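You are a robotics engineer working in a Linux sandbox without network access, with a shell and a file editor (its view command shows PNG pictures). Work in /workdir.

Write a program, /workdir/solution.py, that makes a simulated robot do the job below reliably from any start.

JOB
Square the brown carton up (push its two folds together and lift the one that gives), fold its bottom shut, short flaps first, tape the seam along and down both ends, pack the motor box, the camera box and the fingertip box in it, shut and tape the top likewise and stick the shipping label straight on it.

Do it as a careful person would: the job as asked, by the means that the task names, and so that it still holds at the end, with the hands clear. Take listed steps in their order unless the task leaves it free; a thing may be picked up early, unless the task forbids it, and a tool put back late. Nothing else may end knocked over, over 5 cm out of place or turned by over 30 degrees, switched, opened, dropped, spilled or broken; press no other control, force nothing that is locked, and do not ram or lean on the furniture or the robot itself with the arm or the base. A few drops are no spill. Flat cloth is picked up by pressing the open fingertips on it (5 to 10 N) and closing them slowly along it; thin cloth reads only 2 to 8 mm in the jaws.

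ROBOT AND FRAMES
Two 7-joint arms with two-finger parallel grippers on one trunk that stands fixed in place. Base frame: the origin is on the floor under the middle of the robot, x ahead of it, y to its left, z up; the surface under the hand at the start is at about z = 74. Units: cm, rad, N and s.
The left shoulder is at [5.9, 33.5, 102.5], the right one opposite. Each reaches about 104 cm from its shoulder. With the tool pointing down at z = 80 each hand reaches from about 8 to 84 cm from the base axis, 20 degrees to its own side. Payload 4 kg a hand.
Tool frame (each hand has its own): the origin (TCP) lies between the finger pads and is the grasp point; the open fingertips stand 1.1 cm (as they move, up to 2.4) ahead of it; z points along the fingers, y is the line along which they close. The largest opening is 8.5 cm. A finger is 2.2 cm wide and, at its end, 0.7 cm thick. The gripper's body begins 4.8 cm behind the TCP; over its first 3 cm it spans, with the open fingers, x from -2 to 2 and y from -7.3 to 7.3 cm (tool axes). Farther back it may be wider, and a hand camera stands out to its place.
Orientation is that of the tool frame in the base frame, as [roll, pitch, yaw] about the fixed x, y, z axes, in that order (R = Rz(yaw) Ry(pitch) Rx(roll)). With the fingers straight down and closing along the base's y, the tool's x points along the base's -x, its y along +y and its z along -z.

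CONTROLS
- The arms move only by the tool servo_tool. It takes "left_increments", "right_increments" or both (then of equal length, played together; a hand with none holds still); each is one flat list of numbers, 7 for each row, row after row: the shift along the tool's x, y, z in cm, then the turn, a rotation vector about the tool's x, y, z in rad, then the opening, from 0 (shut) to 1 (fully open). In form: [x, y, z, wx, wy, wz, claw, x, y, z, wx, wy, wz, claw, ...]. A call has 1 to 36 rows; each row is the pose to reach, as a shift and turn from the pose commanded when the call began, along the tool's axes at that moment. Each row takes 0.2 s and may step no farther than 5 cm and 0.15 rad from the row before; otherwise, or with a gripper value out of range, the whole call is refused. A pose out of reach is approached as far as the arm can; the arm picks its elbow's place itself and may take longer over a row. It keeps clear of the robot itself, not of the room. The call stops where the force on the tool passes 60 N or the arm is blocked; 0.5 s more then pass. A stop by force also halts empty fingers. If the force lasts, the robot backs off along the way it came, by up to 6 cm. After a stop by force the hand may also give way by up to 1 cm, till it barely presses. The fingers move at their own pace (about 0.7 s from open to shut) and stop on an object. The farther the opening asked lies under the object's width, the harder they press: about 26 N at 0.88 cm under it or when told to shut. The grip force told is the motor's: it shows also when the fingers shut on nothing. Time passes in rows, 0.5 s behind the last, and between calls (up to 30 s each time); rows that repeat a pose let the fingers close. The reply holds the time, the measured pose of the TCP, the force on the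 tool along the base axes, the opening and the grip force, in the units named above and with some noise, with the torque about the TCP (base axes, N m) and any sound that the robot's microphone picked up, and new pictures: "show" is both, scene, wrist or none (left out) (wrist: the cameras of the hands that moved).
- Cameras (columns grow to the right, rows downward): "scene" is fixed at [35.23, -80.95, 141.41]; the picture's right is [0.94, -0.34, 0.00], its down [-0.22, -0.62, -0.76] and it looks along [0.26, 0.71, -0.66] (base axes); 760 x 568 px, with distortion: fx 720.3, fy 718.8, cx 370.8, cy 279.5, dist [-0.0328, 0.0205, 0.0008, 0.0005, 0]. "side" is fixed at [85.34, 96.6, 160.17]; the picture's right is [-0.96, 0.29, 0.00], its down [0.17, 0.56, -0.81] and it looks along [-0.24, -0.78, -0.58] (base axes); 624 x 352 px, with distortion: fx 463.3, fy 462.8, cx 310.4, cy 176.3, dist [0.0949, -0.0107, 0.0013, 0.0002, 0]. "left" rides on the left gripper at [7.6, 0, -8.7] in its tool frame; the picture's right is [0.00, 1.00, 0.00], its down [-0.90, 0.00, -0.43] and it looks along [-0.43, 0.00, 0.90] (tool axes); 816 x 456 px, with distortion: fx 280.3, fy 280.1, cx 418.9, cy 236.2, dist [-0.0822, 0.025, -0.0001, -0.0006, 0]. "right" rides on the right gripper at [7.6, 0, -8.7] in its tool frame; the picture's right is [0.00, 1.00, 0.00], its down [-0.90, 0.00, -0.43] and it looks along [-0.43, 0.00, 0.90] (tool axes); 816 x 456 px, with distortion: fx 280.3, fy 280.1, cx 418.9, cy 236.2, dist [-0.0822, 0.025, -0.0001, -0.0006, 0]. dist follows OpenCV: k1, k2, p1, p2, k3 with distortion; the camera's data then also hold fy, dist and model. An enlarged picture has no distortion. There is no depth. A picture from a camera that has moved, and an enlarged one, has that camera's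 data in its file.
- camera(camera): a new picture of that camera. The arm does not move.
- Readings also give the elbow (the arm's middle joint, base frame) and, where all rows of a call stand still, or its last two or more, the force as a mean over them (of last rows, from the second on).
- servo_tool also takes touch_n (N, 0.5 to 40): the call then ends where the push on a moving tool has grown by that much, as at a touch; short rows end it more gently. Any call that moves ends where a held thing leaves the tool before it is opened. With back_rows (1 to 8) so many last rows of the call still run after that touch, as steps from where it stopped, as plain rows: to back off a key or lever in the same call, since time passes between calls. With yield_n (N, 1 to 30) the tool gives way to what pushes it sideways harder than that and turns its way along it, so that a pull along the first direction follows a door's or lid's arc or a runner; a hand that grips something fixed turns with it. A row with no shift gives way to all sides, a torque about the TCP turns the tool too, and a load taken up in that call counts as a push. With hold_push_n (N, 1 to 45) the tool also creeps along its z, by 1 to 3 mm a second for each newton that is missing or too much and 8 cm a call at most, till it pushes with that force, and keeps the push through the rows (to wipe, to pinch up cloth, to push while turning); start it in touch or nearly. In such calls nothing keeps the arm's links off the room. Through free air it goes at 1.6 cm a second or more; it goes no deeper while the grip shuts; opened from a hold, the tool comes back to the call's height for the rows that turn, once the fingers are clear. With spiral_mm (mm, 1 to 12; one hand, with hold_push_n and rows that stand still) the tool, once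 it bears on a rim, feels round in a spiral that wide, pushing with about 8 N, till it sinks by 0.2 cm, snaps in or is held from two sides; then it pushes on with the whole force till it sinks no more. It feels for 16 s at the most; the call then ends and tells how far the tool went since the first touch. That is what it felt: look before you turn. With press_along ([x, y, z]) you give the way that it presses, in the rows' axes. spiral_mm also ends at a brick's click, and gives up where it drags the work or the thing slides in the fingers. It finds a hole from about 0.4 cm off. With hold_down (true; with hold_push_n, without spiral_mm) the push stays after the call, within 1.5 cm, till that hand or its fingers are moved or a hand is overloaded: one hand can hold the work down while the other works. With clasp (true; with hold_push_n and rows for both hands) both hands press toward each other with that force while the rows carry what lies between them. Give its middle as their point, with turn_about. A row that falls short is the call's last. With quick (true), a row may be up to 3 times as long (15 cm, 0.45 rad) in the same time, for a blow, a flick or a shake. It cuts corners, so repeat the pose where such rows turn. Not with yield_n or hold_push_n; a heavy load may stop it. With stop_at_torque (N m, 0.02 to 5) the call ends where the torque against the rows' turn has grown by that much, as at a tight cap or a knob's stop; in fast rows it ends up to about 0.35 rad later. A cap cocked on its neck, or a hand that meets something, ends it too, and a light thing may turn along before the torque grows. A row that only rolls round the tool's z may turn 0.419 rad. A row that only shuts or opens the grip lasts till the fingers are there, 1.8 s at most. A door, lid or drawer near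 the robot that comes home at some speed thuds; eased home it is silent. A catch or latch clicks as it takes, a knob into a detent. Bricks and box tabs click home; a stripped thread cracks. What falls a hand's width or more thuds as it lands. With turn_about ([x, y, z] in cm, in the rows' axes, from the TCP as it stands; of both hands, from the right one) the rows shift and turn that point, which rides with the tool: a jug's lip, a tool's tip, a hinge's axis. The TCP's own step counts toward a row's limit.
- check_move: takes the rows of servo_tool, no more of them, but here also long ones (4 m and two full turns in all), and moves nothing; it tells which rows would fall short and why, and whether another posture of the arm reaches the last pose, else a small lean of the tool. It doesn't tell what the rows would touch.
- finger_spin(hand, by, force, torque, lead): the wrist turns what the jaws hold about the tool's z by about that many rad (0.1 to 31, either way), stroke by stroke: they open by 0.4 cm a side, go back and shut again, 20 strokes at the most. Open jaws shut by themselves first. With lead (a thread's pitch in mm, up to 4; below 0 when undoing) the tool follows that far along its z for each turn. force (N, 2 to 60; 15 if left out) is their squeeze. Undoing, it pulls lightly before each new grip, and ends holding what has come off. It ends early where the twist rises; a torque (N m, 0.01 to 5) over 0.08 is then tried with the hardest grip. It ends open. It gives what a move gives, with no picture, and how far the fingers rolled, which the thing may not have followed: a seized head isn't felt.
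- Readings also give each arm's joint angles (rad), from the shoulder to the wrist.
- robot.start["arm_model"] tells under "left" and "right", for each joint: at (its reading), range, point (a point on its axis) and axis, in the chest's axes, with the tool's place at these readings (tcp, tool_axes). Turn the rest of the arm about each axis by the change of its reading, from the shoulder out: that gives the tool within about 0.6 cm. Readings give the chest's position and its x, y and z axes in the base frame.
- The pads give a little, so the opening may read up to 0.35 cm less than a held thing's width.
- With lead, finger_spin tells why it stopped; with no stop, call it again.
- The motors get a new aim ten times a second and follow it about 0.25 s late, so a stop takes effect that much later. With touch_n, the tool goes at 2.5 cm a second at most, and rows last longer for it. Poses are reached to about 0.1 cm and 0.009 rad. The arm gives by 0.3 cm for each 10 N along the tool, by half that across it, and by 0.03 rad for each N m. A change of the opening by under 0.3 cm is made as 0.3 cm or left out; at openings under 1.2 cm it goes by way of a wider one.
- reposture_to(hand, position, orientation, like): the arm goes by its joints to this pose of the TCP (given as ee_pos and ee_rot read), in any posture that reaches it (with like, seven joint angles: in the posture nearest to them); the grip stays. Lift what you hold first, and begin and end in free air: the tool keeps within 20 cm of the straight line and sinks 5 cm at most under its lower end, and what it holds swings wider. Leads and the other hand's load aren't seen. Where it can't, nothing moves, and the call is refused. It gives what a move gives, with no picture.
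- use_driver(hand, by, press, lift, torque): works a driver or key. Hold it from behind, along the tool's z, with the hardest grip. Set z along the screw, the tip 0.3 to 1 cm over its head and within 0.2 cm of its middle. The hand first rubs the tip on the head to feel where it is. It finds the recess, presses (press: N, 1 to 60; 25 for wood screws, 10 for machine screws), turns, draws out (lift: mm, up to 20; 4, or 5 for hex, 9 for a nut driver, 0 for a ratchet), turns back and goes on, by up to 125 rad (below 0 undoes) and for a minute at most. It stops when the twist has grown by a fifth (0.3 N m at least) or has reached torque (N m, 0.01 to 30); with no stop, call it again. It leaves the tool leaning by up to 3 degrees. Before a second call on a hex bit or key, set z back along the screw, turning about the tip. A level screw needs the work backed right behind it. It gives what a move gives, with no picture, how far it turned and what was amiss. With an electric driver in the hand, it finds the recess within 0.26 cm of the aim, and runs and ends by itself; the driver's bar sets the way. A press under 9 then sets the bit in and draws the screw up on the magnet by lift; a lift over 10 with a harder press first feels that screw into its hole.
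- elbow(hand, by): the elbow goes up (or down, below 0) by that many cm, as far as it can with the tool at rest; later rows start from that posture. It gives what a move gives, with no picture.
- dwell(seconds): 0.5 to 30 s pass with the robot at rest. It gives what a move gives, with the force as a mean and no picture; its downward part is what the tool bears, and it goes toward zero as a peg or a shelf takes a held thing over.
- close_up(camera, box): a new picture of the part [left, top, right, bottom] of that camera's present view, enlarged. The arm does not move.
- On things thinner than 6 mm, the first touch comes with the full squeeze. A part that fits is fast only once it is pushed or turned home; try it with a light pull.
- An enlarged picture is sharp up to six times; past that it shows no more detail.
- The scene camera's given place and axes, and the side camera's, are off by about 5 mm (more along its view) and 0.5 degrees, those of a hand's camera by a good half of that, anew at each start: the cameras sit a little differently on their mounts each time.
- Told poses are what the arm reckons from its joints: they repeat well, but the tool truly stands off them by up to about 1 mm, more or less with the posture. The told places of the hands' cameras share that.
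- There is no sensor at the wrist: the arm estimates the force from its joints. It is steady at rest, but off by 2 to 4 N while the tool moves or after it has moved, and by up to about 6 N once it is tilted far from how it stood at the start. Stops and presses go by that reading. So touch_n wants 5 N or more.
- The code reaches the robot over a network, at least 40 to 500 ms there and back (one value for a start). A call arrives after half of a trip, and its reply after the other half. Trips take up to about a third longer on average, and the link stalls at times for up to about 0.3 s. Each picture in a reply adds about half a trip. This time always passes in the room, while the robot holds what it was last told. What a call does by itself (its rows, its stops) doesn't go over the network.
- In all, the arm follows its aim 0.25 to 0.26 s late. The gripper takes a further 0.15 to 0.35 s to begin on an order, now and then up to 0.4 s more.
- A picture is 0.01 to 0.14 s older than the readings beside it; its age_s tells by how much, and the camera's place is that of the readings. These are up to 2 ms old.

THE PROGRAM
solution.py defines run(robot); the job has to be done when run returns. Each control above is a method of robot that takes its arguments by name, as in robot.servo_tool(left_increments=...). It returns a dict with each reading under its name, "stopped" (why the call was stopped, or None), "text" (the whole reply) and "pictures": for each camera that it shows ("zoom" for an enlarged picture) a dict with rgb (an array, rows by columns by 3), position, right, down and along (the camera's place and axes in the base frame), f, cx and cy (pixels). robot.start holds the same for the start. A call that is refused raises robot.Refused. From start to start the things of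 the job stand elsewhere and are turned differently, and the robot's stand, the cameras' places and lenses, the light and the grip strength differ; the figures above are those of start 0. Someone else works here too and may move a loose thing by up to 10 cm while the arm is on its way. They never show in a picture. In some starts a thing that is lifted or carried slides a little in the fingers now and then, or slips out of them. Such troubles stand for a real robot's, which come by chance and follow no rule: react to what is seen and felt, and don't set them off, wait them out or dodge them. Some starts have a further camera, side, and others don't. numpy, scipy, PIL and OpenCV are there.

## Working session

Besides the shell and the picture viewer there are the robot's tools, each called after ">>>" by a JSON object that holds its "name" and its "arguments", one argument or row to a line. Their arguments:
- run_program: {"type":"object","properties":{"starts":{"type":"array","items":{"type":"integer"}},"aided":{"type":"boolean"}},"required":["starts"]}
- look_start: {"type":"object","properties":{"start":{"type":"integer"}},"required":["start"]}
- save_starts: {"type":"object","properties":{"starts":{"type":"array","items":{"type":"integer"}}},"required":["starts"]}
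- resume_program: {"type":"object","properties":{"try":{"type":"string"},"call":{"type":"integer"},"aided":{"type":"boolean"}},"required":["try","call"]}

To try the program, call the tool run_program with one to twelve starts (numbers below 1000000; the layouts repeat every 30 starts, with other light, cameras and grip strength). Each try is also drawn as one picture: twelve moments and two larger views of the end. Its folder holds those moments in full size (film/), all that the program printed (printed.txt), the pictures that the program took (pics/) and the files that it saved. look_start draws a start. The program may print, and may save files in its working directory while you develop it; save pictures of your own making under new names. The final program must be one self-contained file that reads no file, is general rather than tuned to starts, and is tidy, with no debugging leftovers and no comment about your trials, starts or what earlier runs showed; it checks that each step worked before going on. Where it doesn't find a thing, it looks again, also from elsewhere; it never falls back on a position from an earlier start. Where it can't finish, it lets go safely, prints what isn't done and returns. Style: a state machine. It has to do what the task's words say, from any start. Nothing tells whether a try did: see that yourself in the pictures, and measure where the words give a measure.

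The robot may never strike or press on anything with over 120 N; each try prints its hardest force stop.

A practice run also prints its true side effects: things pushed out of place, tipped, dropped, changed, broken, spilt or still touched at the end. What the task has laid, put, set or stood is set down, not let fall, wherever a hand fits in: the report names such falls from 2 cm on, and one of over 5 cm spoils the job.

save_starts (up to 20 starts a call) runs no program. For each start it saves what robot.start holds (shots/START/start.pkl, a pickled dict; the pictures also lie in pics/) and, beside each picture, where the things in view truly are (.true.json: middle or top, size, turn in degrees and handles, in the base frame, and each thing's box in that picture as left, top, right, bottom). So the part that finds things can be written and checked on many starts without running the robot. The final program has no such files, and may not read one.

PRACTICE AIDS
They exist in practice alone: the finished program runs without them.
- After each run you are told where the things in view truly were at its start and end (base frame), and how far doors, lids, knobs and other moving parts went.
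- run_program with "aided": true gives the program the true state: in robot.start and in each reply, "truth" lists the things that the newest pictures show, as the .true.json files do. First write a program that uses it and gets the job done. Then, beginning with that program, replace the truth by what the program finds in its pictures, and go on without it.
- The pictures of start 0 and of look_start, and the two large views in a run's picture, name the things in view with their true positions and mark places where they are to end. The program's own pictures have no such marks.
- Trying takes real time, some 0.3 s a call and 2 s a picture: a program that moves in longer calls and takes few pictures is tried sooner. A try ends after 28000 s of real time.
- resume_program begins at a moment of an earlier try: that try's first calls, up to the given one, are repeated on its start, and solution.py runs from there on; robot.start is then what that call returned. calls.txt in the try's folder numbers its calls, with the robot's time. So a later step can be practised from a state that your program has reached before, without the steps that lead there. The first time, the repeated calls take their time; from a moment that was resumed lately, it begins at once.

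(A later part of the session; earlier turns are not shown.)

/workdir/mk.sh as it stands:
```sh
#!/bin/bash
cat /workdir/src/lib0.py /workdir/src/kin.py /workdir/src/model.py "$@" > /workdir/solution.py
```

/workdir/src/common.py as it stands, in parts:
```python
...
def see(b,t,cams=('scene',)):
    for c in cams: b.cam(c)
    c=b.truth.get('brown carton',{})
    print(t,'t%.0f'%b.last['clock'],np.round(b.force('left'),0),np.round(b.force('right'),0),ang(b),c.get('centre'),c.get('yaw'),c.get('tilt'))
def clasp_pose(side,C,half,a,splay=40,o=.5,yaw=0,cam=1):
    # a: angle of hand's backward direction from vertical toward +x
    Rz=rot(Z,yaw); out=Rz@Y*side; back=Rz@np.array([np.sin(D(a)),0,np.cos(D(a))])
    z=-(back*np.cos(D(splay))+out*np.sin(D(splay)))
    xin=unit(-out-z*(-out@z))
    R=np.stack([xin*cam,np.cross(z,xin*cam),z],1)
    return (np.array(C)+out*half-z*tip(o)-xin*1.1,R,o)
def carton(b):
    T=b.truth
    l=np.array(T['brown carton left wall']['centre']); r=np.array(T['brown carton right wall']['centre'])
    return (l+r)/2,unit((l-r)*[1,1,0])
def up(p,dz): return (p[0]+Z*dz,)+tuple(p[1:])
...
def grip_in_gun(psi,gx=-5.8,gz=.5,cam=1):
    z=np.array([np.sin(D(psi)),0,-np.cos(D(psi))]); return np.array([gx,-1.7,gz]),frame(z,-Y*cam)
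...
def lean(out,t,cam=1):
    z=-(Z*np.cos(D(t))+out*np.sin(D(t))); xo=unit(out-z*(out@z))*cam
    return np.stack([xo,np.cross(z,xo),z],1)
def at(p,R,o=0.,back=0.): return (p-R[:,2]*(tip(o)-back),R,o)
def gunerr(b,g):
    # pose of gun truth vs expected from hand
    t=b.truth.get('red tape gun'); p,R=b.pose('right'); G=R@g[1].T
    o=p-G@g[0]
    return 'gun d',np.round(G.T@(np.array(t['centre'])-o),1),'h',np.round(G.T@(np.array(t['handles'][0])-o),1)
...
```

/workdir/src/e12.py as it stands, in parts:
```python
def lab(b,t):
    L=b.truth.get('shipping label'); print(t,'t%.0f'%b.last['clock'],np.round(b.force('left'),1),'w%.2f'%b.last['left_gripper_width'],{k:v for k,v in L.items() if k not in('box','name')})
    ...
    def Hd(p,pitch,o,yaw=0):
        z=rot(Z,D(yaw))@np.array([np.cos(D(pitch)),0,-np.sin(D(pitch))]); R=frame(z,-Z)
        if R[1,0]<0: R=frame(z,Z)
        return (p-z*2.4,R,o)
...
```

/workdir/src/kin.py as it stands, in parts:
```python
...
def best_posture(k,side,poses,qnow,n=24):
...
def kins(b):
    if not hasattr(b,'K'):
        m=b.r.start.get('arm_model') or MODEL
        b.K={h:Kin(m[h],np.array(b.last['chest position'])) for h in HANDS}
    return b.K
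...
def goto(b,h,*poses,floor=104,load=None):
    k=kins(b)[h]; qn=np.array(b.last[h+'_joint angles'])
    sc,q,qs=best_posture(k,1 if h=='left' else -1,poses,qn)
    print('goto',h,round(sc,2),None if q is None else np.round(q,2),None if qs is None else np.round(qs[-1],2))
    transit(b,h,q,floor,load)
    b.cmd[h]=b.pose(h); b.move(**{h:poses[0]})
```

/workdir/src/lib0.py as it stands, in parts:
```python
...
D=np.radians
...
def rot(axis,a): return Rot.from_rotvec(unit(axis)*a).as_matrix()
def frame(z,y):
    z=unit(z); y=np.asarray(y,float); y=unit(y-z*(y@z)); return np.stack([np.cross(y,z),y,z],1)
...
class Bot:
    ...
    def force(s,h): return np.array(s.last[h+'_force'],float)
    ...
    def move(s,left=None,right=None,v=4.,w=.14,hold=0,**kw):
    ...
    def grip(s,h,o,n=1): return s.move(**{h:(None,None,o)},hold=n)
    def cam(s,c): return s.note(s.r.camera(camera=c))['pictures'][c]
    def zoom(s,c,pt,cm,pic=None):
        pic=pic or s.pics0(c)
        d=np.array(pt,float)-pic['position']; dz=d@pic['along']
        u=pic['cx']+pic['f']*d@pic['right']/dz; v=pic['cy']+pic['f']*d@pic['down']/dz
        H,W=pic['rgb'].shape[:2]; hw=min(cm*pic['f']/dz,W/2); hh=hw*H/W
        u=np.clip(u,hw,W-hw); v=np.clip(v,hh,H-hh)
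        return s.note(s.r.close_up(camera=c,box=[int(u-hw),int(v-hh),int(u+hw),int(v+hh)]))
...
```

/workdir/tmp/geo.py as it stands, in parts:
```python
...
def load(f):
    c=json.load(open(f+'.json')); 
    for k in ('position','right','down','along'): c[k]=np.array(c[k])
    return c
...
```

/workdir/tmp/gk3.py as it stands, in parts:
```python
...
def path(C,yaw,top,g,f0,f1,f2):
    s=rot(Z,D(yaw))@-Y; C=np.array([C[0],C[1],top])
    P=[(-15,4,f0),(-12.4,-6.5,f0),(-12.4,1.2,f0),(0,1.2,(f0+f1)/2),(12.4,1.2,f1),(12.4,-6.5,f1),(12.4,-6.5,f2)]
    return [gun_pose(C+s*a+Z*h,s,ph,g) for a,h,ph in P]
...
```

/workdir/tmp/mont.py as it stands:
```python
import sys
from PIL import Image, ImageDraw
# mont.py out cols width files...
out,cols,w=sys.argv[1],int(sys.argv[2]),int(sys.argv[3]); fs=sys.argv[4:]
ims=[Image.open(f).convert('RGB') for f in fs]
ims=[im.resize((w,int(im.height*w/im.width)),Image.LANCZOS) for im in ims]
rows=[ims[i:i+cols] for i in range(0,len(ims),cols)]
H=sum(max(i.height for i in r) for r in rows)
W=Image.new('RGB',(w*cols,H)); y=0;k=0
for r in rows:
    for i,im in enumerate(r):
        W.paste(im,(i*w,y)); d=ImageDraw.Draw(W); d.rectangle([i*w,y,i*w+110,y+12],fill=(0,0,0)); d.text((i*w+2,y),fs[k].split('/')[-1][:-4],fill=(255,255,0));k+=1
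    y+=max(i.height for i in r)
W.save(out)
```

View /workdir/tmp/m.png

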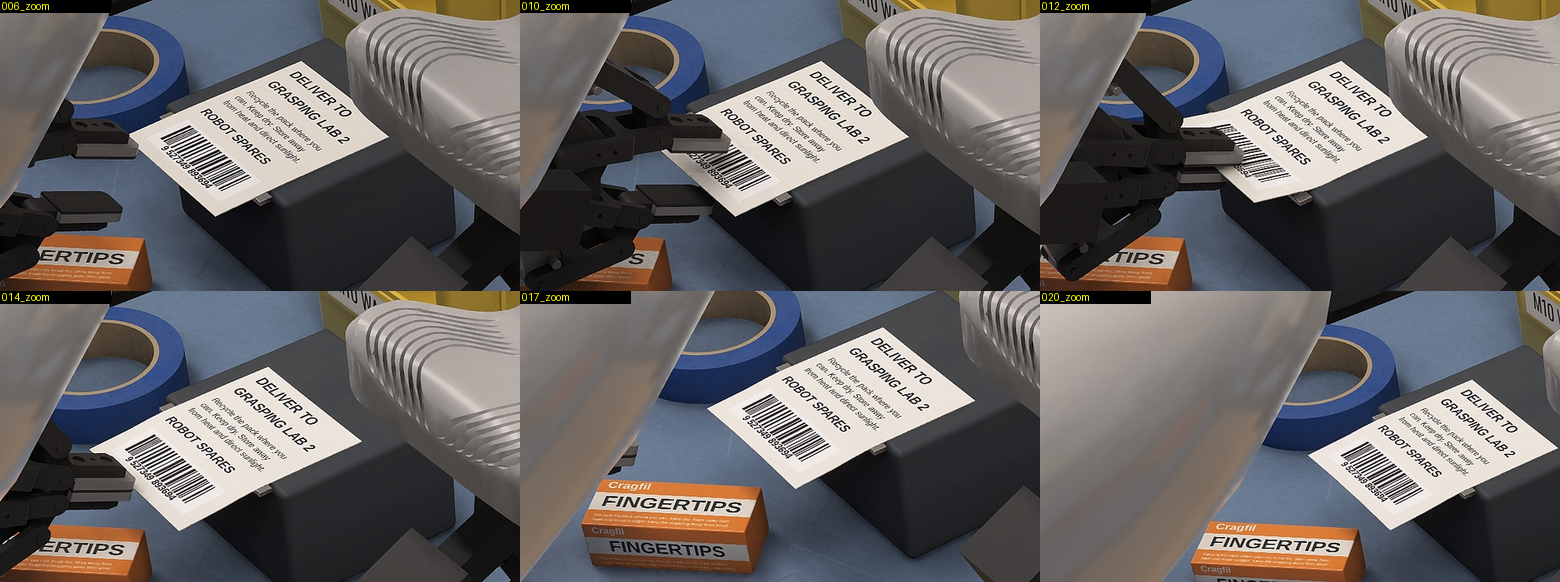

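```bash
cd /workdir; python3 - <<'EOF'
s=open('src/e12.py').read()
i=s.index("    G=E+")
s=s[:i]+'''    G=E+X*1.5+Z*.15; P=15
    goto(b,'left',Hd(G-X*5+Z*14,P,.3),Hd(G,P,.3),Hd(np.array([42,-16,77]),35,0),floor=84)
    b.move(left=[Hd(G-X*4+Z*1.,P,.3)]); lab(b,'pre')
    b.move(left=[Hd(G,P,.3)],v=1); lab(b,'in')
    b.grip('left',0,2); b.zoom('side',c,14); lab(b,'shut')
    b.move(left=[Hd(G+Z*2+X*.3,25,0)],v=.4,w=.04); b.zoom('side',c,14); lab(b,'lift2')
    b.move(left=[Hd(G-X*1+Z*5,25,0)],v=.5); b.zoom('side',c,14); lab(b,'lift5')
    b.move(left=[Hd(G-X*6+Z*9,25,0)],v=1,hold=3); b.zoom('side',c-X*4+Z*5,14); b.cam('left'); lab(b,'up')
    b.move(left=[Hd(np.array([42,-16,88]),25,0)],v=3,hold=3); b.zoom('side',[47,-16,82],14); b.zoom('scene',[47,-16,82],14); lab(b,'over')
'''
open('src/e12.py','w').write(s)
EOF
./mk.sh src/common.py src/e12.py
```

```text
(no output)
```

>>> {"name": "run_program", "arguments": {
  "starts": [17],
  "aided": true
}}

```text
start 17: the program ran to its end; ended at 28 s after 17 calls; force stops 0; side effects: pk label is still touched; picture: runs/031_start17/film.png
truly, at the start (base frame, cm): brown carton middle [47.5, -15.9, 74.2], turned -90.0 degrees; motor box middle [34.8, 15.4, 76.0], turned -173.0 degrees; brown carton inside top [43.0, -15.9, 83.4], turned -90.0 degrees; camera box middle [37.1, 24.5, 75.7], turned 124.0 degrees; fingertip box middle [47.4, 11.3, 75.5], turned -44.0 degrees; shipping label middle [59.0, 8.0, 81.5], turned -90.0 degrees; label feeder middle [61.6, 8.0, 77.7], turned -90.0 degrees; masking tape middle [58.5, 27.0, 75.2], turned -90.0 degrees; brown carton back wall middle [47.5, -34.1, 75.2], turned to 178.0 degrees (shut 90.0, open 0.0); brown carton right wall middle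 [47.5, -36.0, 74.5], turned to 2.0 degrees (shut 90.0, open 0.0); brown carton back bottom flap middle [37.8, -34.1, 75.2], turned to 0.0 degrees (shut 90.0, open 0.0); brown carton back top flap middle [57.2, -34.1, 75.2], turned to 0.0 degrees (shut 90.0, open 0.0); brown carton left wall middle [47.5, -14.0, 74.9], turned to 2.0 degrees (shut 90.0, open 0.0); brown carton right bottom flap middle [38.2, -36.0, 74.5], turned to -0.0 degrees (shut 90.0, open 0.0); brown carton right top flap middle [56.8, -36.0, 74.5], turned to -0.0 degrees (shut 90.0, open 0.0); brown carton left bottom flap middle [38.2, -14.0, 74.9], turned to 0.0 degrees (shut 90.0, open 0.0)
truly, at the end (base frame, cm): brown carton middle [47.5, -15.9, 74.2], turned -90.0 degrees; motor box middle [34.8, 15.4, 76.0], turned -173.0 degrees; brown carton inside top [43.0, -15.9, 83.4], turned -90.0 degrees; camera box middle [37.1, 24.5, 75.7], turned 124.0 degrees; fingertip box middle [47.4, 11.3, 75.5], turned -44.0 degrees; shipping label middle [45.2, -16.0, 85.4], turned -90.0 degrees; brown carton left bottom flap middle [38.2, -14.0, 74.9], turned to 0.0 degrees (shut 90.0, open 0.0); brown carton front bottom flap middle [37.8, -15.9, 74.2], turned to 0.0 degrees (shut 90.0, open 0.0); brown carton left wall middle [47.5, -14.0, 74.9], turned to 2.0 degrees (shut 90.0, open 0.0); brown carton left top flap middle [56.8, -14.0, 74.9], turned to 0.0 degrees (shut 90.0, open 0.0); brown carton front top flap middle [57.2, -15.9, 74.2], turned to 0.0 degrees (shut 90.0, open 0.0); brown carton back bottom flap middle [37.8, -34.1, 75.2], turned to 0.0 degrees (shut 90.0, open 0.0); brown carton back wall middle [47.5, -34.1, 75.2], turned to 178.0 degrees (shut 90.0, open 0.0); brown carton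 right bottom flap middle [38.2, -36.0, 74.5], turned to -0.0 degrees (shut 90.0, open 0.0); brown carton right wall middle [47.5, -36.0, 74.5], turned to 2.0 degrees (shut 90.0, open 0.0); brown carton back top flap middle [57.2, -34.1, 75.2], turned to 0.0 degrees (shut 90.0, open 0.0)
truly, parts that move: brown carton back wall turns from 90 (shut) to 0 (open) degrees: 178 at the start, 178 to 178 on the way, 178 at the end; brown carton right wall turns from 90 (shut) to 0 (open) degrees: 2 at the start, 2 to 2 on the way, 2 at the end; brown carton back bottom flap turns from 90 (shut) to 0 (open) degrees: 0 at the start, 0 to 0 on the way, 0 at the end; brown carton back top flap turns from 90 (shut) to 0 (open) degrees: 0 at the start, 0 to 0 on the way, 0 at the end; brown carton left wall turns from 90 (shut) to 0 (open) degrees: 2 at the start, 2 to 2 on the way, 2 at the end; brown carton right bottom flap turns from 90 (shut) to 0 (open) degrees: -0 at the start, -0 to -0 on the way, -0 at the end; brown carton right top flap turns from 90 (shut) to 0 (open) degrees: -0 at the start, -0 to -0 on the way, -0 at the end; brown carton left bottom flap turns from 90 (shut) to 0 (open) degrees: 0 at the start, 0 to 0 on the way, 0 at the end
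goto left -0.03 [ 0.57  0.86 -0.79  2.4   1.99  1.81  1.85] [ 1.21  1.06 -0.3   1.65  1.58  1.17  2.11]
pre t11 [1.9 2.8 3.5] w2.56 {'centre': [59.0, 8.0, 81.5], 'size': [9.1, 11.4, 0.0], 'yaw': -90.0, 'tilt': 0, 'foot_top_z': [81.4, 81.6]}
in t13 [0.9 3.7 2.5] w2.56 {'centre': [59.0, 8.0, 81.5], 'size': [9.1, 11.4, 0.0], 'yaw': -90.0, 'tilt': 0, 'foot_top_z': [81.4, 81.6]}
shut t14 [1.9 3.9 6.2] w0.04 {'centre': [59.0, 8.0, 82.0], 'size': [9.1, 11.4, 0.0], 'yaw': -90.0, 'tilt': 0, 'foot_top_z': [81.5, 82.4]}
lift2 t17 [1.4 2.  1. ] w0.04 {'centre': [59.2, 8.0, 82.9], 'size': [9.1, 11.4, 0.0], 'yaw': -90.0, 'tilt': 14, 'foot_top_z': [81.5, 84.4]}
lift5 t20 [2.8 2.8 1.6] w0.04 {'centre': [57.2, 8.0, 84.4], 'size': [9.1, 11.4, 0.0], 'yaw': -90.0, 'tilt': 33, 'foot_top_z': [81.5, 87.4]}
up t23 [3.8 1.5 1.3] w0.04 {'centre': [52.0, 8.0, 88.0], 'size': [9.1, 11.4, 0.0], 'yaw': -90.0, 'tilt': 39, 'foot_top_z': [84.7, 91.3]}
over t27 [1.5 2.8 2.9] w0.04 {'centre': [45.2, -16.0, 85.4], 'size': [9.1, 11.4, 0.0], 'yaw': -90.0, 'tilt': 39, 'foot_top_z': [82.1, 88.7]}
```

```bash
cd /workdir; python3 tmp/mont.py tmp/m.png 3 520 $(ls runs/031_start17/pics/*zoom*.png | head -6)
```

```text
(no output)
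```

View /workdir/tmp/m.png

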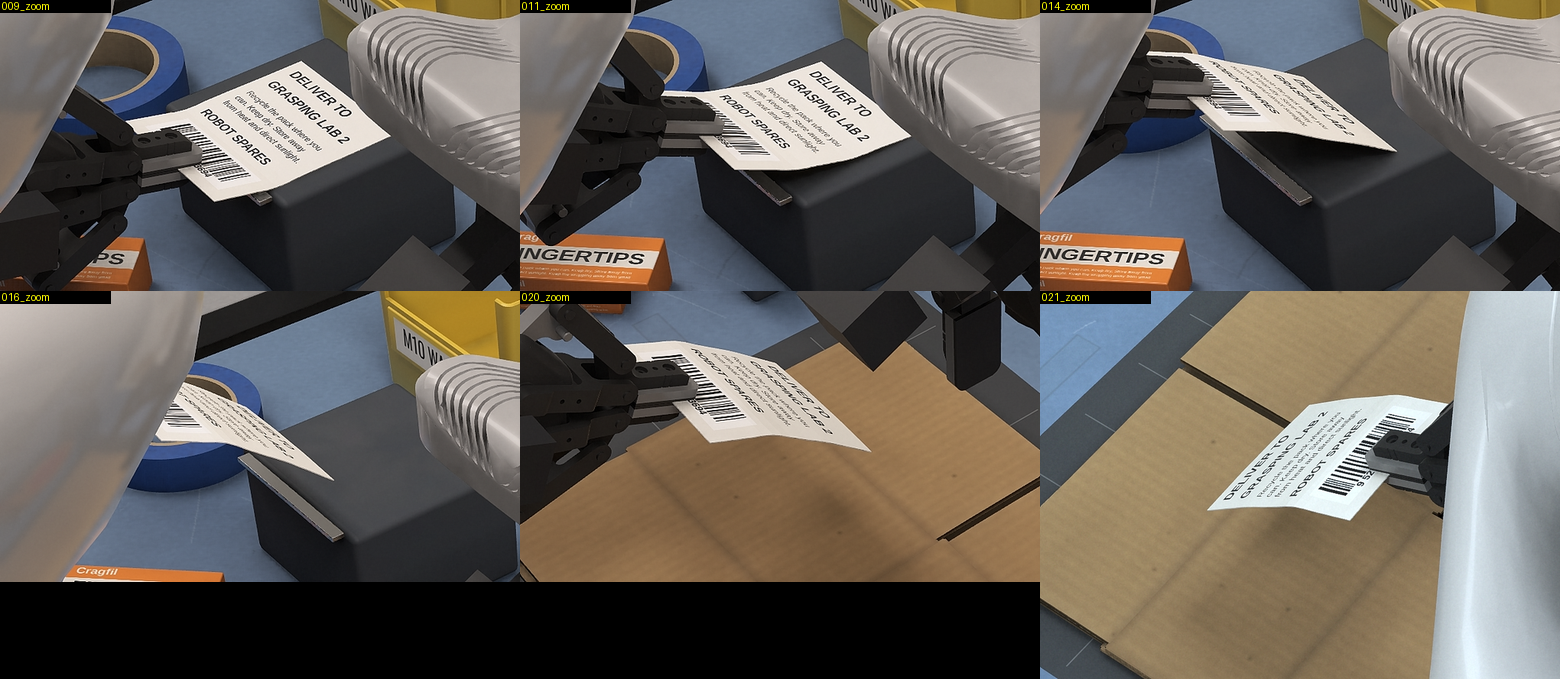

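```bash
cd /workdir; tail -3 runs/031_start17/calls.txt; cat > src/e13.py <<'EOF'
def lab(b,t):
    L=b.truth.get('shipping label'); print(t,'t%.0f'%b.last['clock'],np.round(b.force('left'),1),np.round(b.force('right'),1),'w%.2f'%b.last['left_gripper_width'],{k:v for k,v in L.items() if k not in('box','name','size')})
def run(robot):
    b=Bot(robot)
    def Hd(p,pitch,o,yaw=0):
        z=rot(Z,D(yaw))@np.array([np.cos(D(pitch)),0,-np.sin(D(pitch))]); R=frame(z,-Z)
        if R[1,0]<0: R=frame(z,Z)
        return (p-z*2.4,R,o)
    F=np.array([47,-16,75.4]); c=F-X*4
    def sh(t): b.zoom('scene',c,12); lab(b,t)
    b.move(left=Hd(F-X*7.5+Z*6.5,25,0),v=2,hold=2); sh('above')
    b.move(left=[Hd(F-X*8.6+Z*4.5,25,0),Hd(F-X*9.3+Z*2.8,25,0),Hd(F-X*9.6+Z*1.8,28,0)],v=.6,hold=1); sh('laid')
    R=lean(-Y,25); 
    goto(b,'right',at(F-X*2+Z*10,R),at(F-X*2,R),floor=84)
    b.move(right=at(F-X*2+Z*1.5,R)); b.move(right=at(F-X*2-Z*.2,R),v=.4,hold=2); sh('press')
    b.grip('left',.25,2); sh('open')
    b.move(left=Hd(F-X*14+Z*2.2,28,.25),v=.5,hold=2); sh('out')
    b.move(right=at(F-X*2+Z*5,R),v=1,hold=3); sh('free')
EOF
./mk.sh src/common.py src/e13.py
```

```text
15 27.1 s servo_tool
16 27.4 s close_up
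17 27.8 s close_up
```

>>> {"name": "resume_program", "arguments": {
  "try": "031_start17",
  "call": 17,
  "aided": true
}}

```text
start 17: the program ran to its end; ended at 61 s after 17 calls; force stops 0; side effects: none; picture: runs/032_start17/film.png
truly, at the start (base frame, cm): brown carton middle [47.5, -15.9, 74.2], turned -90.0 degrees; motor box middle [34.8, 15.4, 76.0], turned -173.0 degrees; brown carton inside top [43.0, -15.9, 83.4], turned -90.0 degrees; camera box middle [37.1, 24.5, 75.7], turned 124.0 degrees; fingertip box middle [47.4, 11.3, 75.5], turned -44.0 degrees; shipping label middle [59.0, 8.0, 81.5], turned -90.0 degrees; label feeder middle [61.6, 8.0, 77.7], turned -90.0 degrees; masking tape middle [58.5, 27.0, 75.2], turned -90.0 degrees; brown carton back wall middle [47.5, -34.1, 75.2], turned to 178.0 degrees (shut 90.0, open 0.0); brown carton right wall middle [47.5, -36.0, 74.5], turned to 2.0 degrees (shut 90.0, open 0.0); brown carton back bottom flap middle [37.8, -34.1, 75.2], turned to 0.0 degrees (shut 90.0, open 0.0); brown carton back top flap middle [57.2, -34.1, 75.2], turned to 0.0 degrees (shut 90.0, open 0.0); brown carton left wall middle [47.5, -14.0, 74.9], turned to 2.0 degrees (shut 90.0, open 0.0); brown carton right bottom flap middle [38.2, -36.0, 74.5], turned to -0.0 degrees (shut 90.0, open 0.0); brown carton right top flap middle [56.8, -36.0, 74.5], turned to -0.0 degrees (shut 90.0, open 0.0); brown carton left bottom flap middle [38.2, -14.0, 74.9], turned to 0.0 degrees (shut 90.0, open 0.0)
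truly, at the end (base frame, cm): brown carton middle [47.5, -15.9, 74.2], turned -90.0 degrees; motor box middle [34.8, 15.4, 76.0], turned -173.0 degrees; brown carton inside top [43.0, -15.9, 83.4], turned -90.0 degrees; camera box middle [37.1, 24.5, 75.7], turned 124.0 degrees; fingertip box middle [47.4, 11.3, 75.5], turned -44.0 degrees; shipping label middle [41.1, -16.1, 75.2], turned -90.0 degrees; brown carton front bottom flap middle [37.8, -15.9, 74.2], turned to 0.0 degrees (shut 90.0, open 0.0); brown carton left bottom flap middle [38.2, -14.0, 74.9], turned to 0.0 degrees (shut 90.0, open 0.0); brown carton left wall middle [47.5, -14.0, 74.9], turned to 2.0 degrees (shut 90.0, open 0.0); brown carton left top flap middle [56.8, -14.0, 74.9], turned to 0.0 degrees (shut 90.0, open 0.0); brown carton front top flap middle [57.2, -15.9, 74.2], turned to 0.0 degrees (shut 90.0, open 0.0); brown carton back wall middle [47.5, -34.1, 75.2], turned to 178.0 degrees (shut 90.0, open 0.0); brown carton back bottom flap middle [37.8, -34.1, 75.2], turned to 0.0 degrees (shut 90.0, open 0.0); brown carton right wall middle [47.5, -36.0, 74.5], turned to 2.0 degrees (shut 90.0, open 0.0); brown carton right bottom flap middle [38.2, -36.0, 74.5], turned to -0.0 degrees (shut 90.0, open 0.0); brown carton back top flap middle [57.2, -34.1, 75.2], turned to 0.0 degrees (shut 90.0, open 0.0)
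truly, parts that move: brown carton back wall turns from 90 (shut) to 0 (open) degrees: 178 at the start, 178 to 178 on the way, 178 at the end; brown carton right wall turns from 90 (shut) to 0 (open) degrees: 2 at the start, 2 to 2 on the way, 2 at the end; brown carton back bottom flap turns from 90 (shut) to 0 (open) degrees: 0 at the start, 0 to 0 on the way, 0 at the end; brown carton back top flap turns from 90 (shut) to 0 (open) degrees: 0 at the start, 0 to 0 on the way, 0 at the end; brown carton left wall turns from 90 (shut) to 0 (open) degrees: 2 at the start, 2 to 2 on the way, 2 at the end; brown carton right bottom flap turns from 90 (shut) to 0 (open) degrees: -0 at the start, -0 to -0 on the way, -0 at the end; brown carton right top flap turns from 90 (shut) to 0 (open) degrees: -0 at the start, -0 to -0 on the way, -0 at the end; brown carton left bottom flap turns from 90 (shut) to 0 (open) degrees: 0 at the start, 0 to 0 on the way, 0 at the end
above t30 [2.2 3.1 3.6] [ 0.9 -0.6  1.8] w0.04 {'centre': [42.7, -16.1, 79.3], 'yaw': -90.0, 'tilt': 39, 'foot_top_z': [76.0, 82.6]}
laid t34 [2.2 2.3 4. ] [ 0.7 -0.5  1.9] w0.04 {'centre': [41.4, -16.1, 76.5], 'yaw': -90.0, 'tilt': 13, 'foot_top_z': [75.1, 78.0]}
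goto right 2.55 [-0.66  0.83 -1.18  1.96 -2.61 -0.7   0.87] [-0.6   1.06 -1.08  2.03 -2.19 -0.56  0.6 ]
press t51 [2.8 3.2 2.6] [-1.  -0.5 13.5] w0.04 {'centre': [41.4, -16.1, 76.5], 'yaw': -90.0, 'tilt': 15, 'foot_top_z': [75.0, 78.0]}
open t53 [2.4 3.2 3.2] [-1.1 -0.7 13.2] w2.08 {'centre': [41.2, -16.1, 76.0], 'yaw': -90.0, 'tilt': 14, 'foot_top_z': [75.0, 77.1]}
out t57 [3.  1.7 2.4] [-1.  -0.4 13.1] w2.08 {'centre': [41.2, -16.1, 75.7], 'yaw': -90.0, 'tilt': 11, 'foot_top_z': [75.0, 76.4]}
free t60 [3.  1.8 2.5] [0.7 0.1 0.7] w2.08 {'centre': [41.1, -16.1, 75.2], 'yaw': -90.0, 'tilt': 2, 'foot_top_z': [75.0, 75.4]}
```

```bash
cd /workdir; python3 tmp/mont.py tmp/m.png 3 520 $(ls runs/032_start17/pics/*zoom*.png | tail -6)
```

```text
(no output)
```

View /workdir/tmp/m.png

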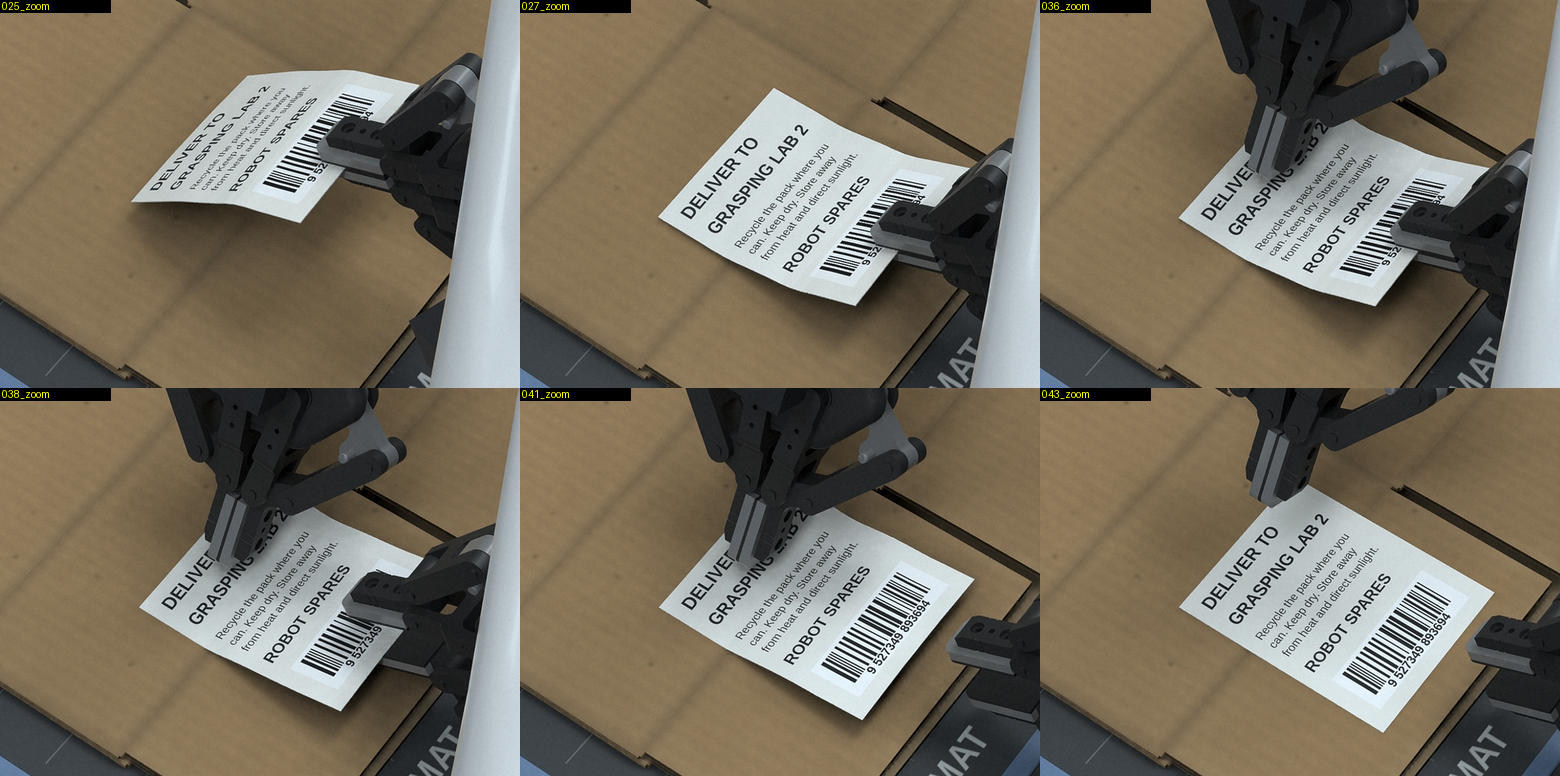

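```bash
cd /workdir
cat tmp/geo.py; cat > tmp/lay.py <<'EOF'
import json,glob,pickle,numpy as np,cv2
def truth(s):
    T={}
    for f in glob.glob(f'/workdir/shots/{s}/pics/*.true.json'):
        for t in json.load(open(f))['things']: T[t['name']]=t
    return T
if __name__=='__main__':
    for s in range(30):
        T=truth(s); g=lambda n:(('%5.1f %5.1f %4.0f'%(*T[n]['centre'][:2],T[n]['yaw'])) if n in T else ' '*16)
        print('%2d'%s,'|'.join(g(n) for n in ('brown carton','masking tape','red tape gun','label feeder','motor box','camera box','fingertip box')))
    print(sorted({n for s in range(30) for n in truth(s) if 'carton' not in n}))
EOF
python3 tmp/lay.py
```

```text
import json,numpy as np,cv2
def load(f):
    c=json.load(open(f+'.json')); 
    for k in ('position','right','down','along'): c[k]=np.array(c[k])
    return c
def ray(c,u,v):
    K=np.array([[c['f'],0,c['cx']],[0,c.get('fy',c['f']),c['cy']],[0,0,1.]])
    x,y=cv2.undistortPoints(np.array([[[u,v]]],float),K,np.array(c.get('dist',[0]*5),float))[0,0]
    d=c['right']*x+c['down']*y+c['along']; return c['position'],d/np.linalg.norm(d)
def tri(rs):
    A=sum(np.eye(3)-np.outer(d,d) for p,d in rs); b=sum((np.eye(3)-np.outer(d,d))@p for p,d in rs)
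    x=np.linalg.solve(A,b); return x,[round(float(np.linalg.norm(np.cross(x-p,d))),2) for p,d in rs]
def onz(r,z): return r[0]+r[1]*(z-r[0][2])/r[1][2]
 0  61.8 -15.9  -95|                |                | 68.2  16.1  -83| 43.8   5.2  -66| 43.2  29.3  -32| 45.1  17.0   45
 1  38.8 -23.9  -76|                | 40.9 -64.6   10| 54.1   5.1  -98| 30.2   0.0  -42| 30.6  15.7  136| 39.3   7.1   89
 2  56.8  -9.1 -109| 63.5  32.0  -90|                | 66.6  13.0  -90| 50.8  25.7  130| 39.9  20.6    4| 61.8  22.4  180
 3  59.2 -23.9  -88| 63.5  22.0  -90|                | 66.6   3.0  -90| 39.1   3.6 -106| 43.4  16.1  116| 51.5  -2.5   63
 4  45.9  -9.4 -106| 53.5  37.0  -90|                | 50.0  18.0  -88| 41.4  39.0 -169| 37.5  28.1   19| 34.8  16.7   -3
 5  41.4 -24.5  -79|                |                | 51.7   0.6  -85| 36.3   6.5   38| 44.8  17.2   98| 38.1  -4.6  -24
 6  52.1 -26.3  -96| 63.5  17.0  -90|                | 67.7  -0.6  -56| 39.3  -1.8  -77| 49.5   2.5  138| 52.8  -8.2 -162
 7  62.0 -17.2 -109| 68.5  27.0  -90|                |                | 51.1   2.2 -108| 54.7  18.5  121| 62.1   2.8   98
 8  60.7 -20.6  -94| 63.5  22.0  -90|                | 66.7  -0.9  -95| 42.6  -2.2  -47| 44.3  13.9  -29| 52.8  -2.0  -92
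 9  57.5  -5.9  -90| 68.5  37.0  -90| 60.9 -49.6   10|                | 55.3  27.1  -87| 44.5  23.4  170| 46.4  12.9  -37
10  42.5 -10.9  -90| 53.5  32.0  -90|                | 56.6  13.0  -90| 34.6  29.6   46| 28.1   7.8  -62| 42.6  16.1 -121
11  36.3 -21.3  -92| 53.5  22.0  -90|                | 56.1  -2.4  -95| 33.4   4.5   90| 41.6  19.5   35| 47.2   9.6    7
12  51.0 -23.7  -83| 63.5  22.0  -90|                | 69.6   6.0  -83| 40.4  -1.1    7| 47.6   9.0   12| 54.3  -0.4   90
13  42.5 -15.9  -90| 53.5  27.0  -90|                | 56.6   8.0  -90| 30.8   0.1  112| 29.5  16.9    8| 42.0  16.0 -117
14  52.0 -25.6  -82|                | 50.9 -64.6   10|                | 44.7  -4.2  102| 32.6  12.3   59| 41.0  12.9   88
15  42.5 -15.9  -90| 53.5  27.0  -90|                | 56.6   8.0  -90| 43.5   4.9 -115| 30.6  16.2    2| 41.1  18.8   78
16  35.4 -11.0  -85| 53.5  32.0  -90|                | 56.2  14.1  -83| 30.2   6.5  -48| 40.0  26.5  129| 42.8  12.6  118
17  47.5 -15.9  -90| 58.5  27.0  -90|                | 61.6   8.0  -90| 34.8  15.4 -173| 37.1  24.5  124| 47.4  11.3  -44
18  40.2 -11.1  -93| 53.5  37.0  -90|                | 58.2  15.0 -106| 32.5  12.9 -176| 42.6  31.3   10| 33.5  22.3  -31
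19  42.1 -11.9  -80|                |                | 56.3  12.1  -77| 33.7  23.0    0| 36.1   5.2 -113| 43.4  16.2   57
20  48.6 -19.6  -92| 63.5  22.0  -90|                |                | 37.1   8.0  -82| 50.1  12.0  -98| 52.5   1.1 -172
21  47.5 -20.9  -90| 58.5  22.0  -90|                | 61.6   3.0  -90| 33.8  16.3  133| 49.1  10.2  -54| 47.2  -4.9   34
22  41.7 -20.8  -69| 53.5  17.0  -90| 45.9 -69.6   10| 58.8   0.3  -97| 30.7  -2.8   20| 40.6  13.4  158| 44.9   3.4   12
23  63.1 -25.3 -124|                | 60.9 -64.6   10|                | 48.2  -2.7  -65| 46.5   7.4 -158| 58.0  -3.4 -127
24  49.0 -21.3  -97| 58.5  22.0  -90|                | 60.6   1.2  -77| 38.4  -3.6   33| 47.3  10.3   52| 36.6  10.4  112
25  42.0 -13.2  -89| 58.5  32.0  -90|                | 61.6  14.9  -70| 40.6  14.0   15| 47.7   5.9   94| 48.5  29.1  101
26  47.1 -20.7  -92| 53.5  27.0  -90|                | 56.6   8.0  -90| 28.0   2.8   -9| 42.0  16.6   97| 44.7   0.6   85
27  44.6 -20.9  -87| 48.5  22.0  -90|                | 51.3   6.8  -80| 28.1   3.4   68| 37.2  18.8   96| 38.2   2.0   56
28  42.5 -10.9  -90| 53.5  32.0  -90|                | 56.6  13.0  -90| 32.2   6.7   94| 39.4  26.4   67| 30.9  19.4   66
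29  45.1 -19.7  -99| 58.5  27.0  -90|                | 62.3  10.8  -79| 37.3   1.9 -164| 39.4  25.4  -99| 49.4  15.1 -128
['camera box', 'fingertip box', 'label feeder', 'leaflet', 'masking tape', 'motor box', 'parts bin', 'red tape gun', 'shipping label']
```

```bash
cd /workdir; cat > tmp/lay2.py <<'EOF'
import sys; sys.path.insert(0,'/workdir/tmp')
from lay import *
for s in range(30):
    T=truth(s)
    for n in ('leaflet','parts bin'):
        if n in T and (n=='leaflet' or s<5): print(s,{k:v for k,v in T[n].items() if k!='box'})
EOF
python3 tmp/lay2.py; python3 - <<'EOF'
import pickle,sys
sys.path.insert(0,'/workdir/tmp')
d=pickle.load(open('/workdir/shots/3/start.pkl','rb'))
print(d.keys()); print({k:(v if not hasattr(v,'shape') else v.shape) for k,v in d['pictures']['left'].items()})
for s in range(30):
    d=pickle.load(open(f'/workdir/shots/{s}/start.pkl','rb'))
    print(s,d['left_ee_pos'],d['right_ee_pos'],d['chest position'],[round(x) for x in d['pictures']['scene']['position']],'side' in d['pictures'])
EOF
```

```text
1 {'name': 'leaflet', 'centre': [69.9, -33.0, 87.3], 'size': [42.0, 19.3, 26.5], 'yaw': -90.0, 'tilt': 0, 'foot_top_z': [74.0, 100.5]}
18 {'name': 'leaflet', 'centre': [77.8, -19.0, 87.3], 'size': [42.0, 19.3, 26.5], 'yaw': -100.0, 'tilt': 0, 'foot_top_z': [74.0, 100.5]}
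22 {'name': 'leaflet', 'centre': [79.9, -24.9, 87.3], 'size': [42.0, 19.3, 26.5], 'yaw': -95.0, 'tilt': 0, 'foot_top_z': [74.0, 100.5]}
dict_keys(['stopped', 'text', 'clock', 'left_ee_pos', 'left_ee_rot', 'left_force', 'left_wrist_torque', 'left_gripper_width', 'left_grip_force', 'left_joint angles', 'left_elbow', 'right_ee_pos', 'right_ee_rot', 'right_force', 'right_wrist_torque', 'right_gripper_width', 'right_grip_force', 'right_joint angles', 'right_elbow', 'chest position', 'chest axes', 'pictures', 'arm_model'])
{'position': (3,), 'right': (3,), 'down': (3,), 'along': (3,), 'f': 280.3, 'cx': 418.9, 'cy': 236.2, 'fy': 280.1, 'dist': (5,), 'model': 'radial', 'age_s': 0.051, 'rgb': (456, 816, 3)}
0 [50.91, 19.05, 102.96] [49.94, -21.59, 98.74] [-0.01, 0.0, 102.49] [35, -81, 141] True
1 [45.28, 7.73, 108.89] [45.31, -43.32, 103.82] [0.01, 0.01, 102.48] [8, -108, 174] True
2 [46.34, 28.43, 105.06] [44.69, -11.04, 105.74] [0.01, 0.02, 102.49] [8, 47, 144] True
3 [52.29, 14.77, 101.54] [48.29, -40.27, 98.99] [0.0, -0.01, 102.48] [34, -89, 139] True
4 [48.44, 24.59, 102.35] [43.48, -14.95, 105.26] [-0.02, -0.01, 102.5] [11, -91, 173] True
5 [54.29, 1.81, 108.11] [43.56, -32.57, 107.05] [0.01, 0.02, 102.49] [30, -86, 146] True
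6 [54.34, 1.61, 105.99] [45.45, -43.18, 104.33] [-0.01, 0.01, 102.47] [-2, 27, 138] True
7 [42.45, 17.62, 109.27] [41.31, -20.17, 108.74] [-0.01, -0.01, 102.49] [38, -73, 161] True
8 [52.78, 13.04, 99.02] [47.26, -33.05, 105.17] [-0.0, 0.01, 102.48] [86, -74, 150] True
9 [45.53, 29.69, 109.33] [51.76, -16.64, 99.35] [0.01, -0.01, 102.48] [91, 40, 160] True
10 [50.13, 20.97, 103.8] [49.86, -21.7, 99.31] [-0.02, -0.0, 102.47] [21, -75, 142] True
11 [44.64, 11.02, 105.88] [44.19, -31.6, 106.94] [0.01, -0.0, 102.47] [14, -80, 148] True
12 [52.85, 12.64, 101.19] [45.35, -29.92, 109.02] [0.0, -0.0, 102.48] [7, 26, 156] True
13 [51.64, 16.89, 98.77] [45.01, -30.46, 107.36] [0.01, 0.01, 102.48] [20, -80, 142] True
14 [45.05, 9.53, 108.12] [49.89, -45.02, 101.7] [-0.0, 0.01, 102.49] [31, 56, 135] True
15 [51.47, 17.61, 98.66] [52.15, -29.06, 101.08] [0.0, 0.0, 102.49] [1, 32, 157] True
16 [42.4, 17.69, 108.99] [42.95, -16.53, 108.75] [-0.02, 0.02, 102.48] [28, -66, 158] True
17 [52.2, 15.17, 100.18] [47.22, -26.98, 106.44] [0.0, 0.02, 102.49] [10, 34, 162] True
18 [50.05, 21.18, 101.32] [51.69, -16.63, 98.49] [-0.02, -0.0, 102.48] [14, -71, 141] True
19 [42.61, 17.27, 106.72] [47.66, -26.17, 104.84] [-0.01, -0.0, 102.48] [30, -83, 138] True
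20 [52.3, 14.85, 103.57] [52.04, -34.96, 99.23] [0.01, -0.01, 102.47] [11, -84, 142] True
21 [53.36, 10.3, 101.71] [46.82, -27.58, 100.74] [-0.01, -0.01, 102.47] [27, -88, 138] True
22 [52.7, 13.13, 100.93] [54.12, -43.78, 98.78] [-0.01, 0.0, 102.49] [22, -72, 155] True
23 [44.47, 11.55, 105.69] [53.46, -32.72, 99.32] [-0.02, -0.01, 102.48] [73, 51, 186] True
24 [45.18, 8.67, 104.64] [43.17, -32.92, 109.04] [-0.01, -0.0, 102.48] [16, -80, 146] True
25 [48.03, 25.51, 104.06] [50.75, -19.41, 99.45] [0.02, -0.01, 102.48] [27, -76, 151] True
26 [52.35, 14.51, 103.52] [53.22, -33.13, 100.93] [-0.01, 0.01, 102.47] [8, -82, 135] True
27 [52.75, 13.03, 101.82] [45.8, -29.26, 108.95] [0.01, 0.0, 102.48] [0, -79, 137] True
28 [48.72, 24.1, 106.63] [43.83, -13.83, 109.3] [0.01, -0.01, 102.47] [29, -63, 158] True
29 [44.8, 10.48, 104.23] [41.09, -20.56, 109.24] [0.01, 0.01, 102.48] [12, -82, 143] True
```

```bash
cd /workdir; tail -2 runs/029_start17/calls.txt
cat > src/e14.py <<'EOF'
def turn(b,C0,u0,C1,a0=-55,splay=55,lift=4):
    y0=np.arctan2(-u0[0],u0[1])
    def P(side,k,half,dz=0):
        C=C0+(C1-C0)*k; C[2]=np.interp(k,[0,.1,.3,.7,.9,1],[C0[2],C0[2]+2,max(C0[2],C1[2])+lift,max(C0[2],C1[2])+lift-1,C1[2]+3,C1[2]+.8])+dz
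        return clasp_pose(side,C,half,a0+90*k,splay=splay,cam=-1,yaw=y0*(1-k))
    for h,s in (('left',1),('right',-1)):
        goto(b,h,P(s,0,14,14),P(s,0,14),P(s,.5,11),P(s,1,11),floor=92)
    b.move(left=[P(1,0,14)],right=[P(-1,0,14)])
    b.move(left=[P(1,0,10.7)],right=[P(-1,0,10.7)],v=.7,hold=2); see(b,'clasp')
    ks=np.linspace(0,1,11)[1:]
    b.move(left=[P(1,k,10.7) for k in ks],right=[P(-1,k,10.7) for k in ks],v=1.5,w=.08); see(b,'full',('side',))
    b.move(left=[P(1,1,10.7,-1)],right=[P(-1,1,10.7,-1)],v=.3); see(b,'down',())
    for i in range(2):
        if not b.move(left=[P(1,1,14,-1)],right=[P(-1,1,14,-1)],v=.7)['stopped']: break
    b.move(left=[P(1,1,15,14)],right=[P(-1,1,15,14)]); see(b,'rel',('scene','side')); print(carton(b))
def run(robot):
    b=Bot(robot); see(b,'s',('scene','side'))
    g=grip_in_gun(45); G=rot(Z,D(10)); O=np.array([50.9,-59.6,76.9]); p=O+G@g[0]; R=G@g[1]
    for i in range(2):
        if not b.move(left=up(b.cmd['left'],6))['stopped']: break
    b.move(left=(b.cmd['left'][0]+Z*12+Y*14,))
    load=np.array([[*(g[1].T@(np.array(q)-g[0])),r] for *q,r in [(14,-5,0,3),(3.1,.75,0,6),(-13,-1.7,0,3)]])
    goto(b,'right',(p+Z*25,R),(p,R),floor=94,load=load)
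    b.move(right=(p+Z*3,R)); see(b,'gun'); print(*gunerr(b,g))
    b.move(right=(p,R),v=.5,hold=2); see(b,'gun down',())
    b.grip('right',.7,2); b.move(right=(p+Z*22,R)); see(b,'free',('scene','side')); print(b.truth['red tape gun'])
    C,u=carton(b)
    turn(b,C,u,np.array([46.,-18,83.45]))
    C,u=carton(b)
    turn(b,C,u,np.array([48.,-18,79.3]),lift=4)
    b.move(right=(np.array([48,-45,102]),))
    C,u=carton(b); v=np.cross(u,Z)
    for name,sx,sy,flip in (('motor box',3.9,3.3,1),('camera box',-4.6,3.3,-1),('fingertip box',2,-3.3,1)):
        t=b.truth[name]; L,W,H=t['size']; c=np.array(t['centre']); o=(W+2)/8.5
        Rp=frame(-Z,u*flip); q=C+v*sx+u*sy; q[2]=74.9+H-.3
        p=np.array([c[0],c[1],74+H-.3]); best=None
        for f in (1,-1):
            R=frame(-Z,rot(Z,D(t['yaw']))@Y*f)
            sc=best_posture(kins(b)['left'],1,[(p+Z*12,R),(p,R),(p+Z*24,R),(q+Z*23,Rp),(q,Rp)],np.array(b.last['left_joint angles']))[0]
            if best is None or sc>best[0]: best=(sc,R)
        R=best[1]
        goto(b,'left',(p+Z*22,R,o),(p,R),(p+Z*24,R),(q+Z*23,Rp),(q,Rp),floor=96)
        b.move(left=[(p+Z*3,R,o)]); b.move(left=(p,R,o),v=1.5); b.grip('left',0,2)
        b.move(left=[(p+Z*24,R)],hold=3); see(b,name,()); print(b.last['left_gripper_width'])
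        b.move(left=[(q+Z*23,Rp),(q+Z*2,Rp)]); see(b,'over',('side',))
        b.move(left=(q,Rp),v=.5,hold=2); see(b,'set',())
        b.grip('left',(W+1)/8.5,2); b.move(left=(q+Z*23,Rp)); see(b,'up',('left',)); print(b.truth[name])
    see(b,'end',('scene','side'))
EOF
./mk.sh src/common.py src/e14.py
```

```text
226 446.9 s servo_tool
227 447.2 s close_up
```

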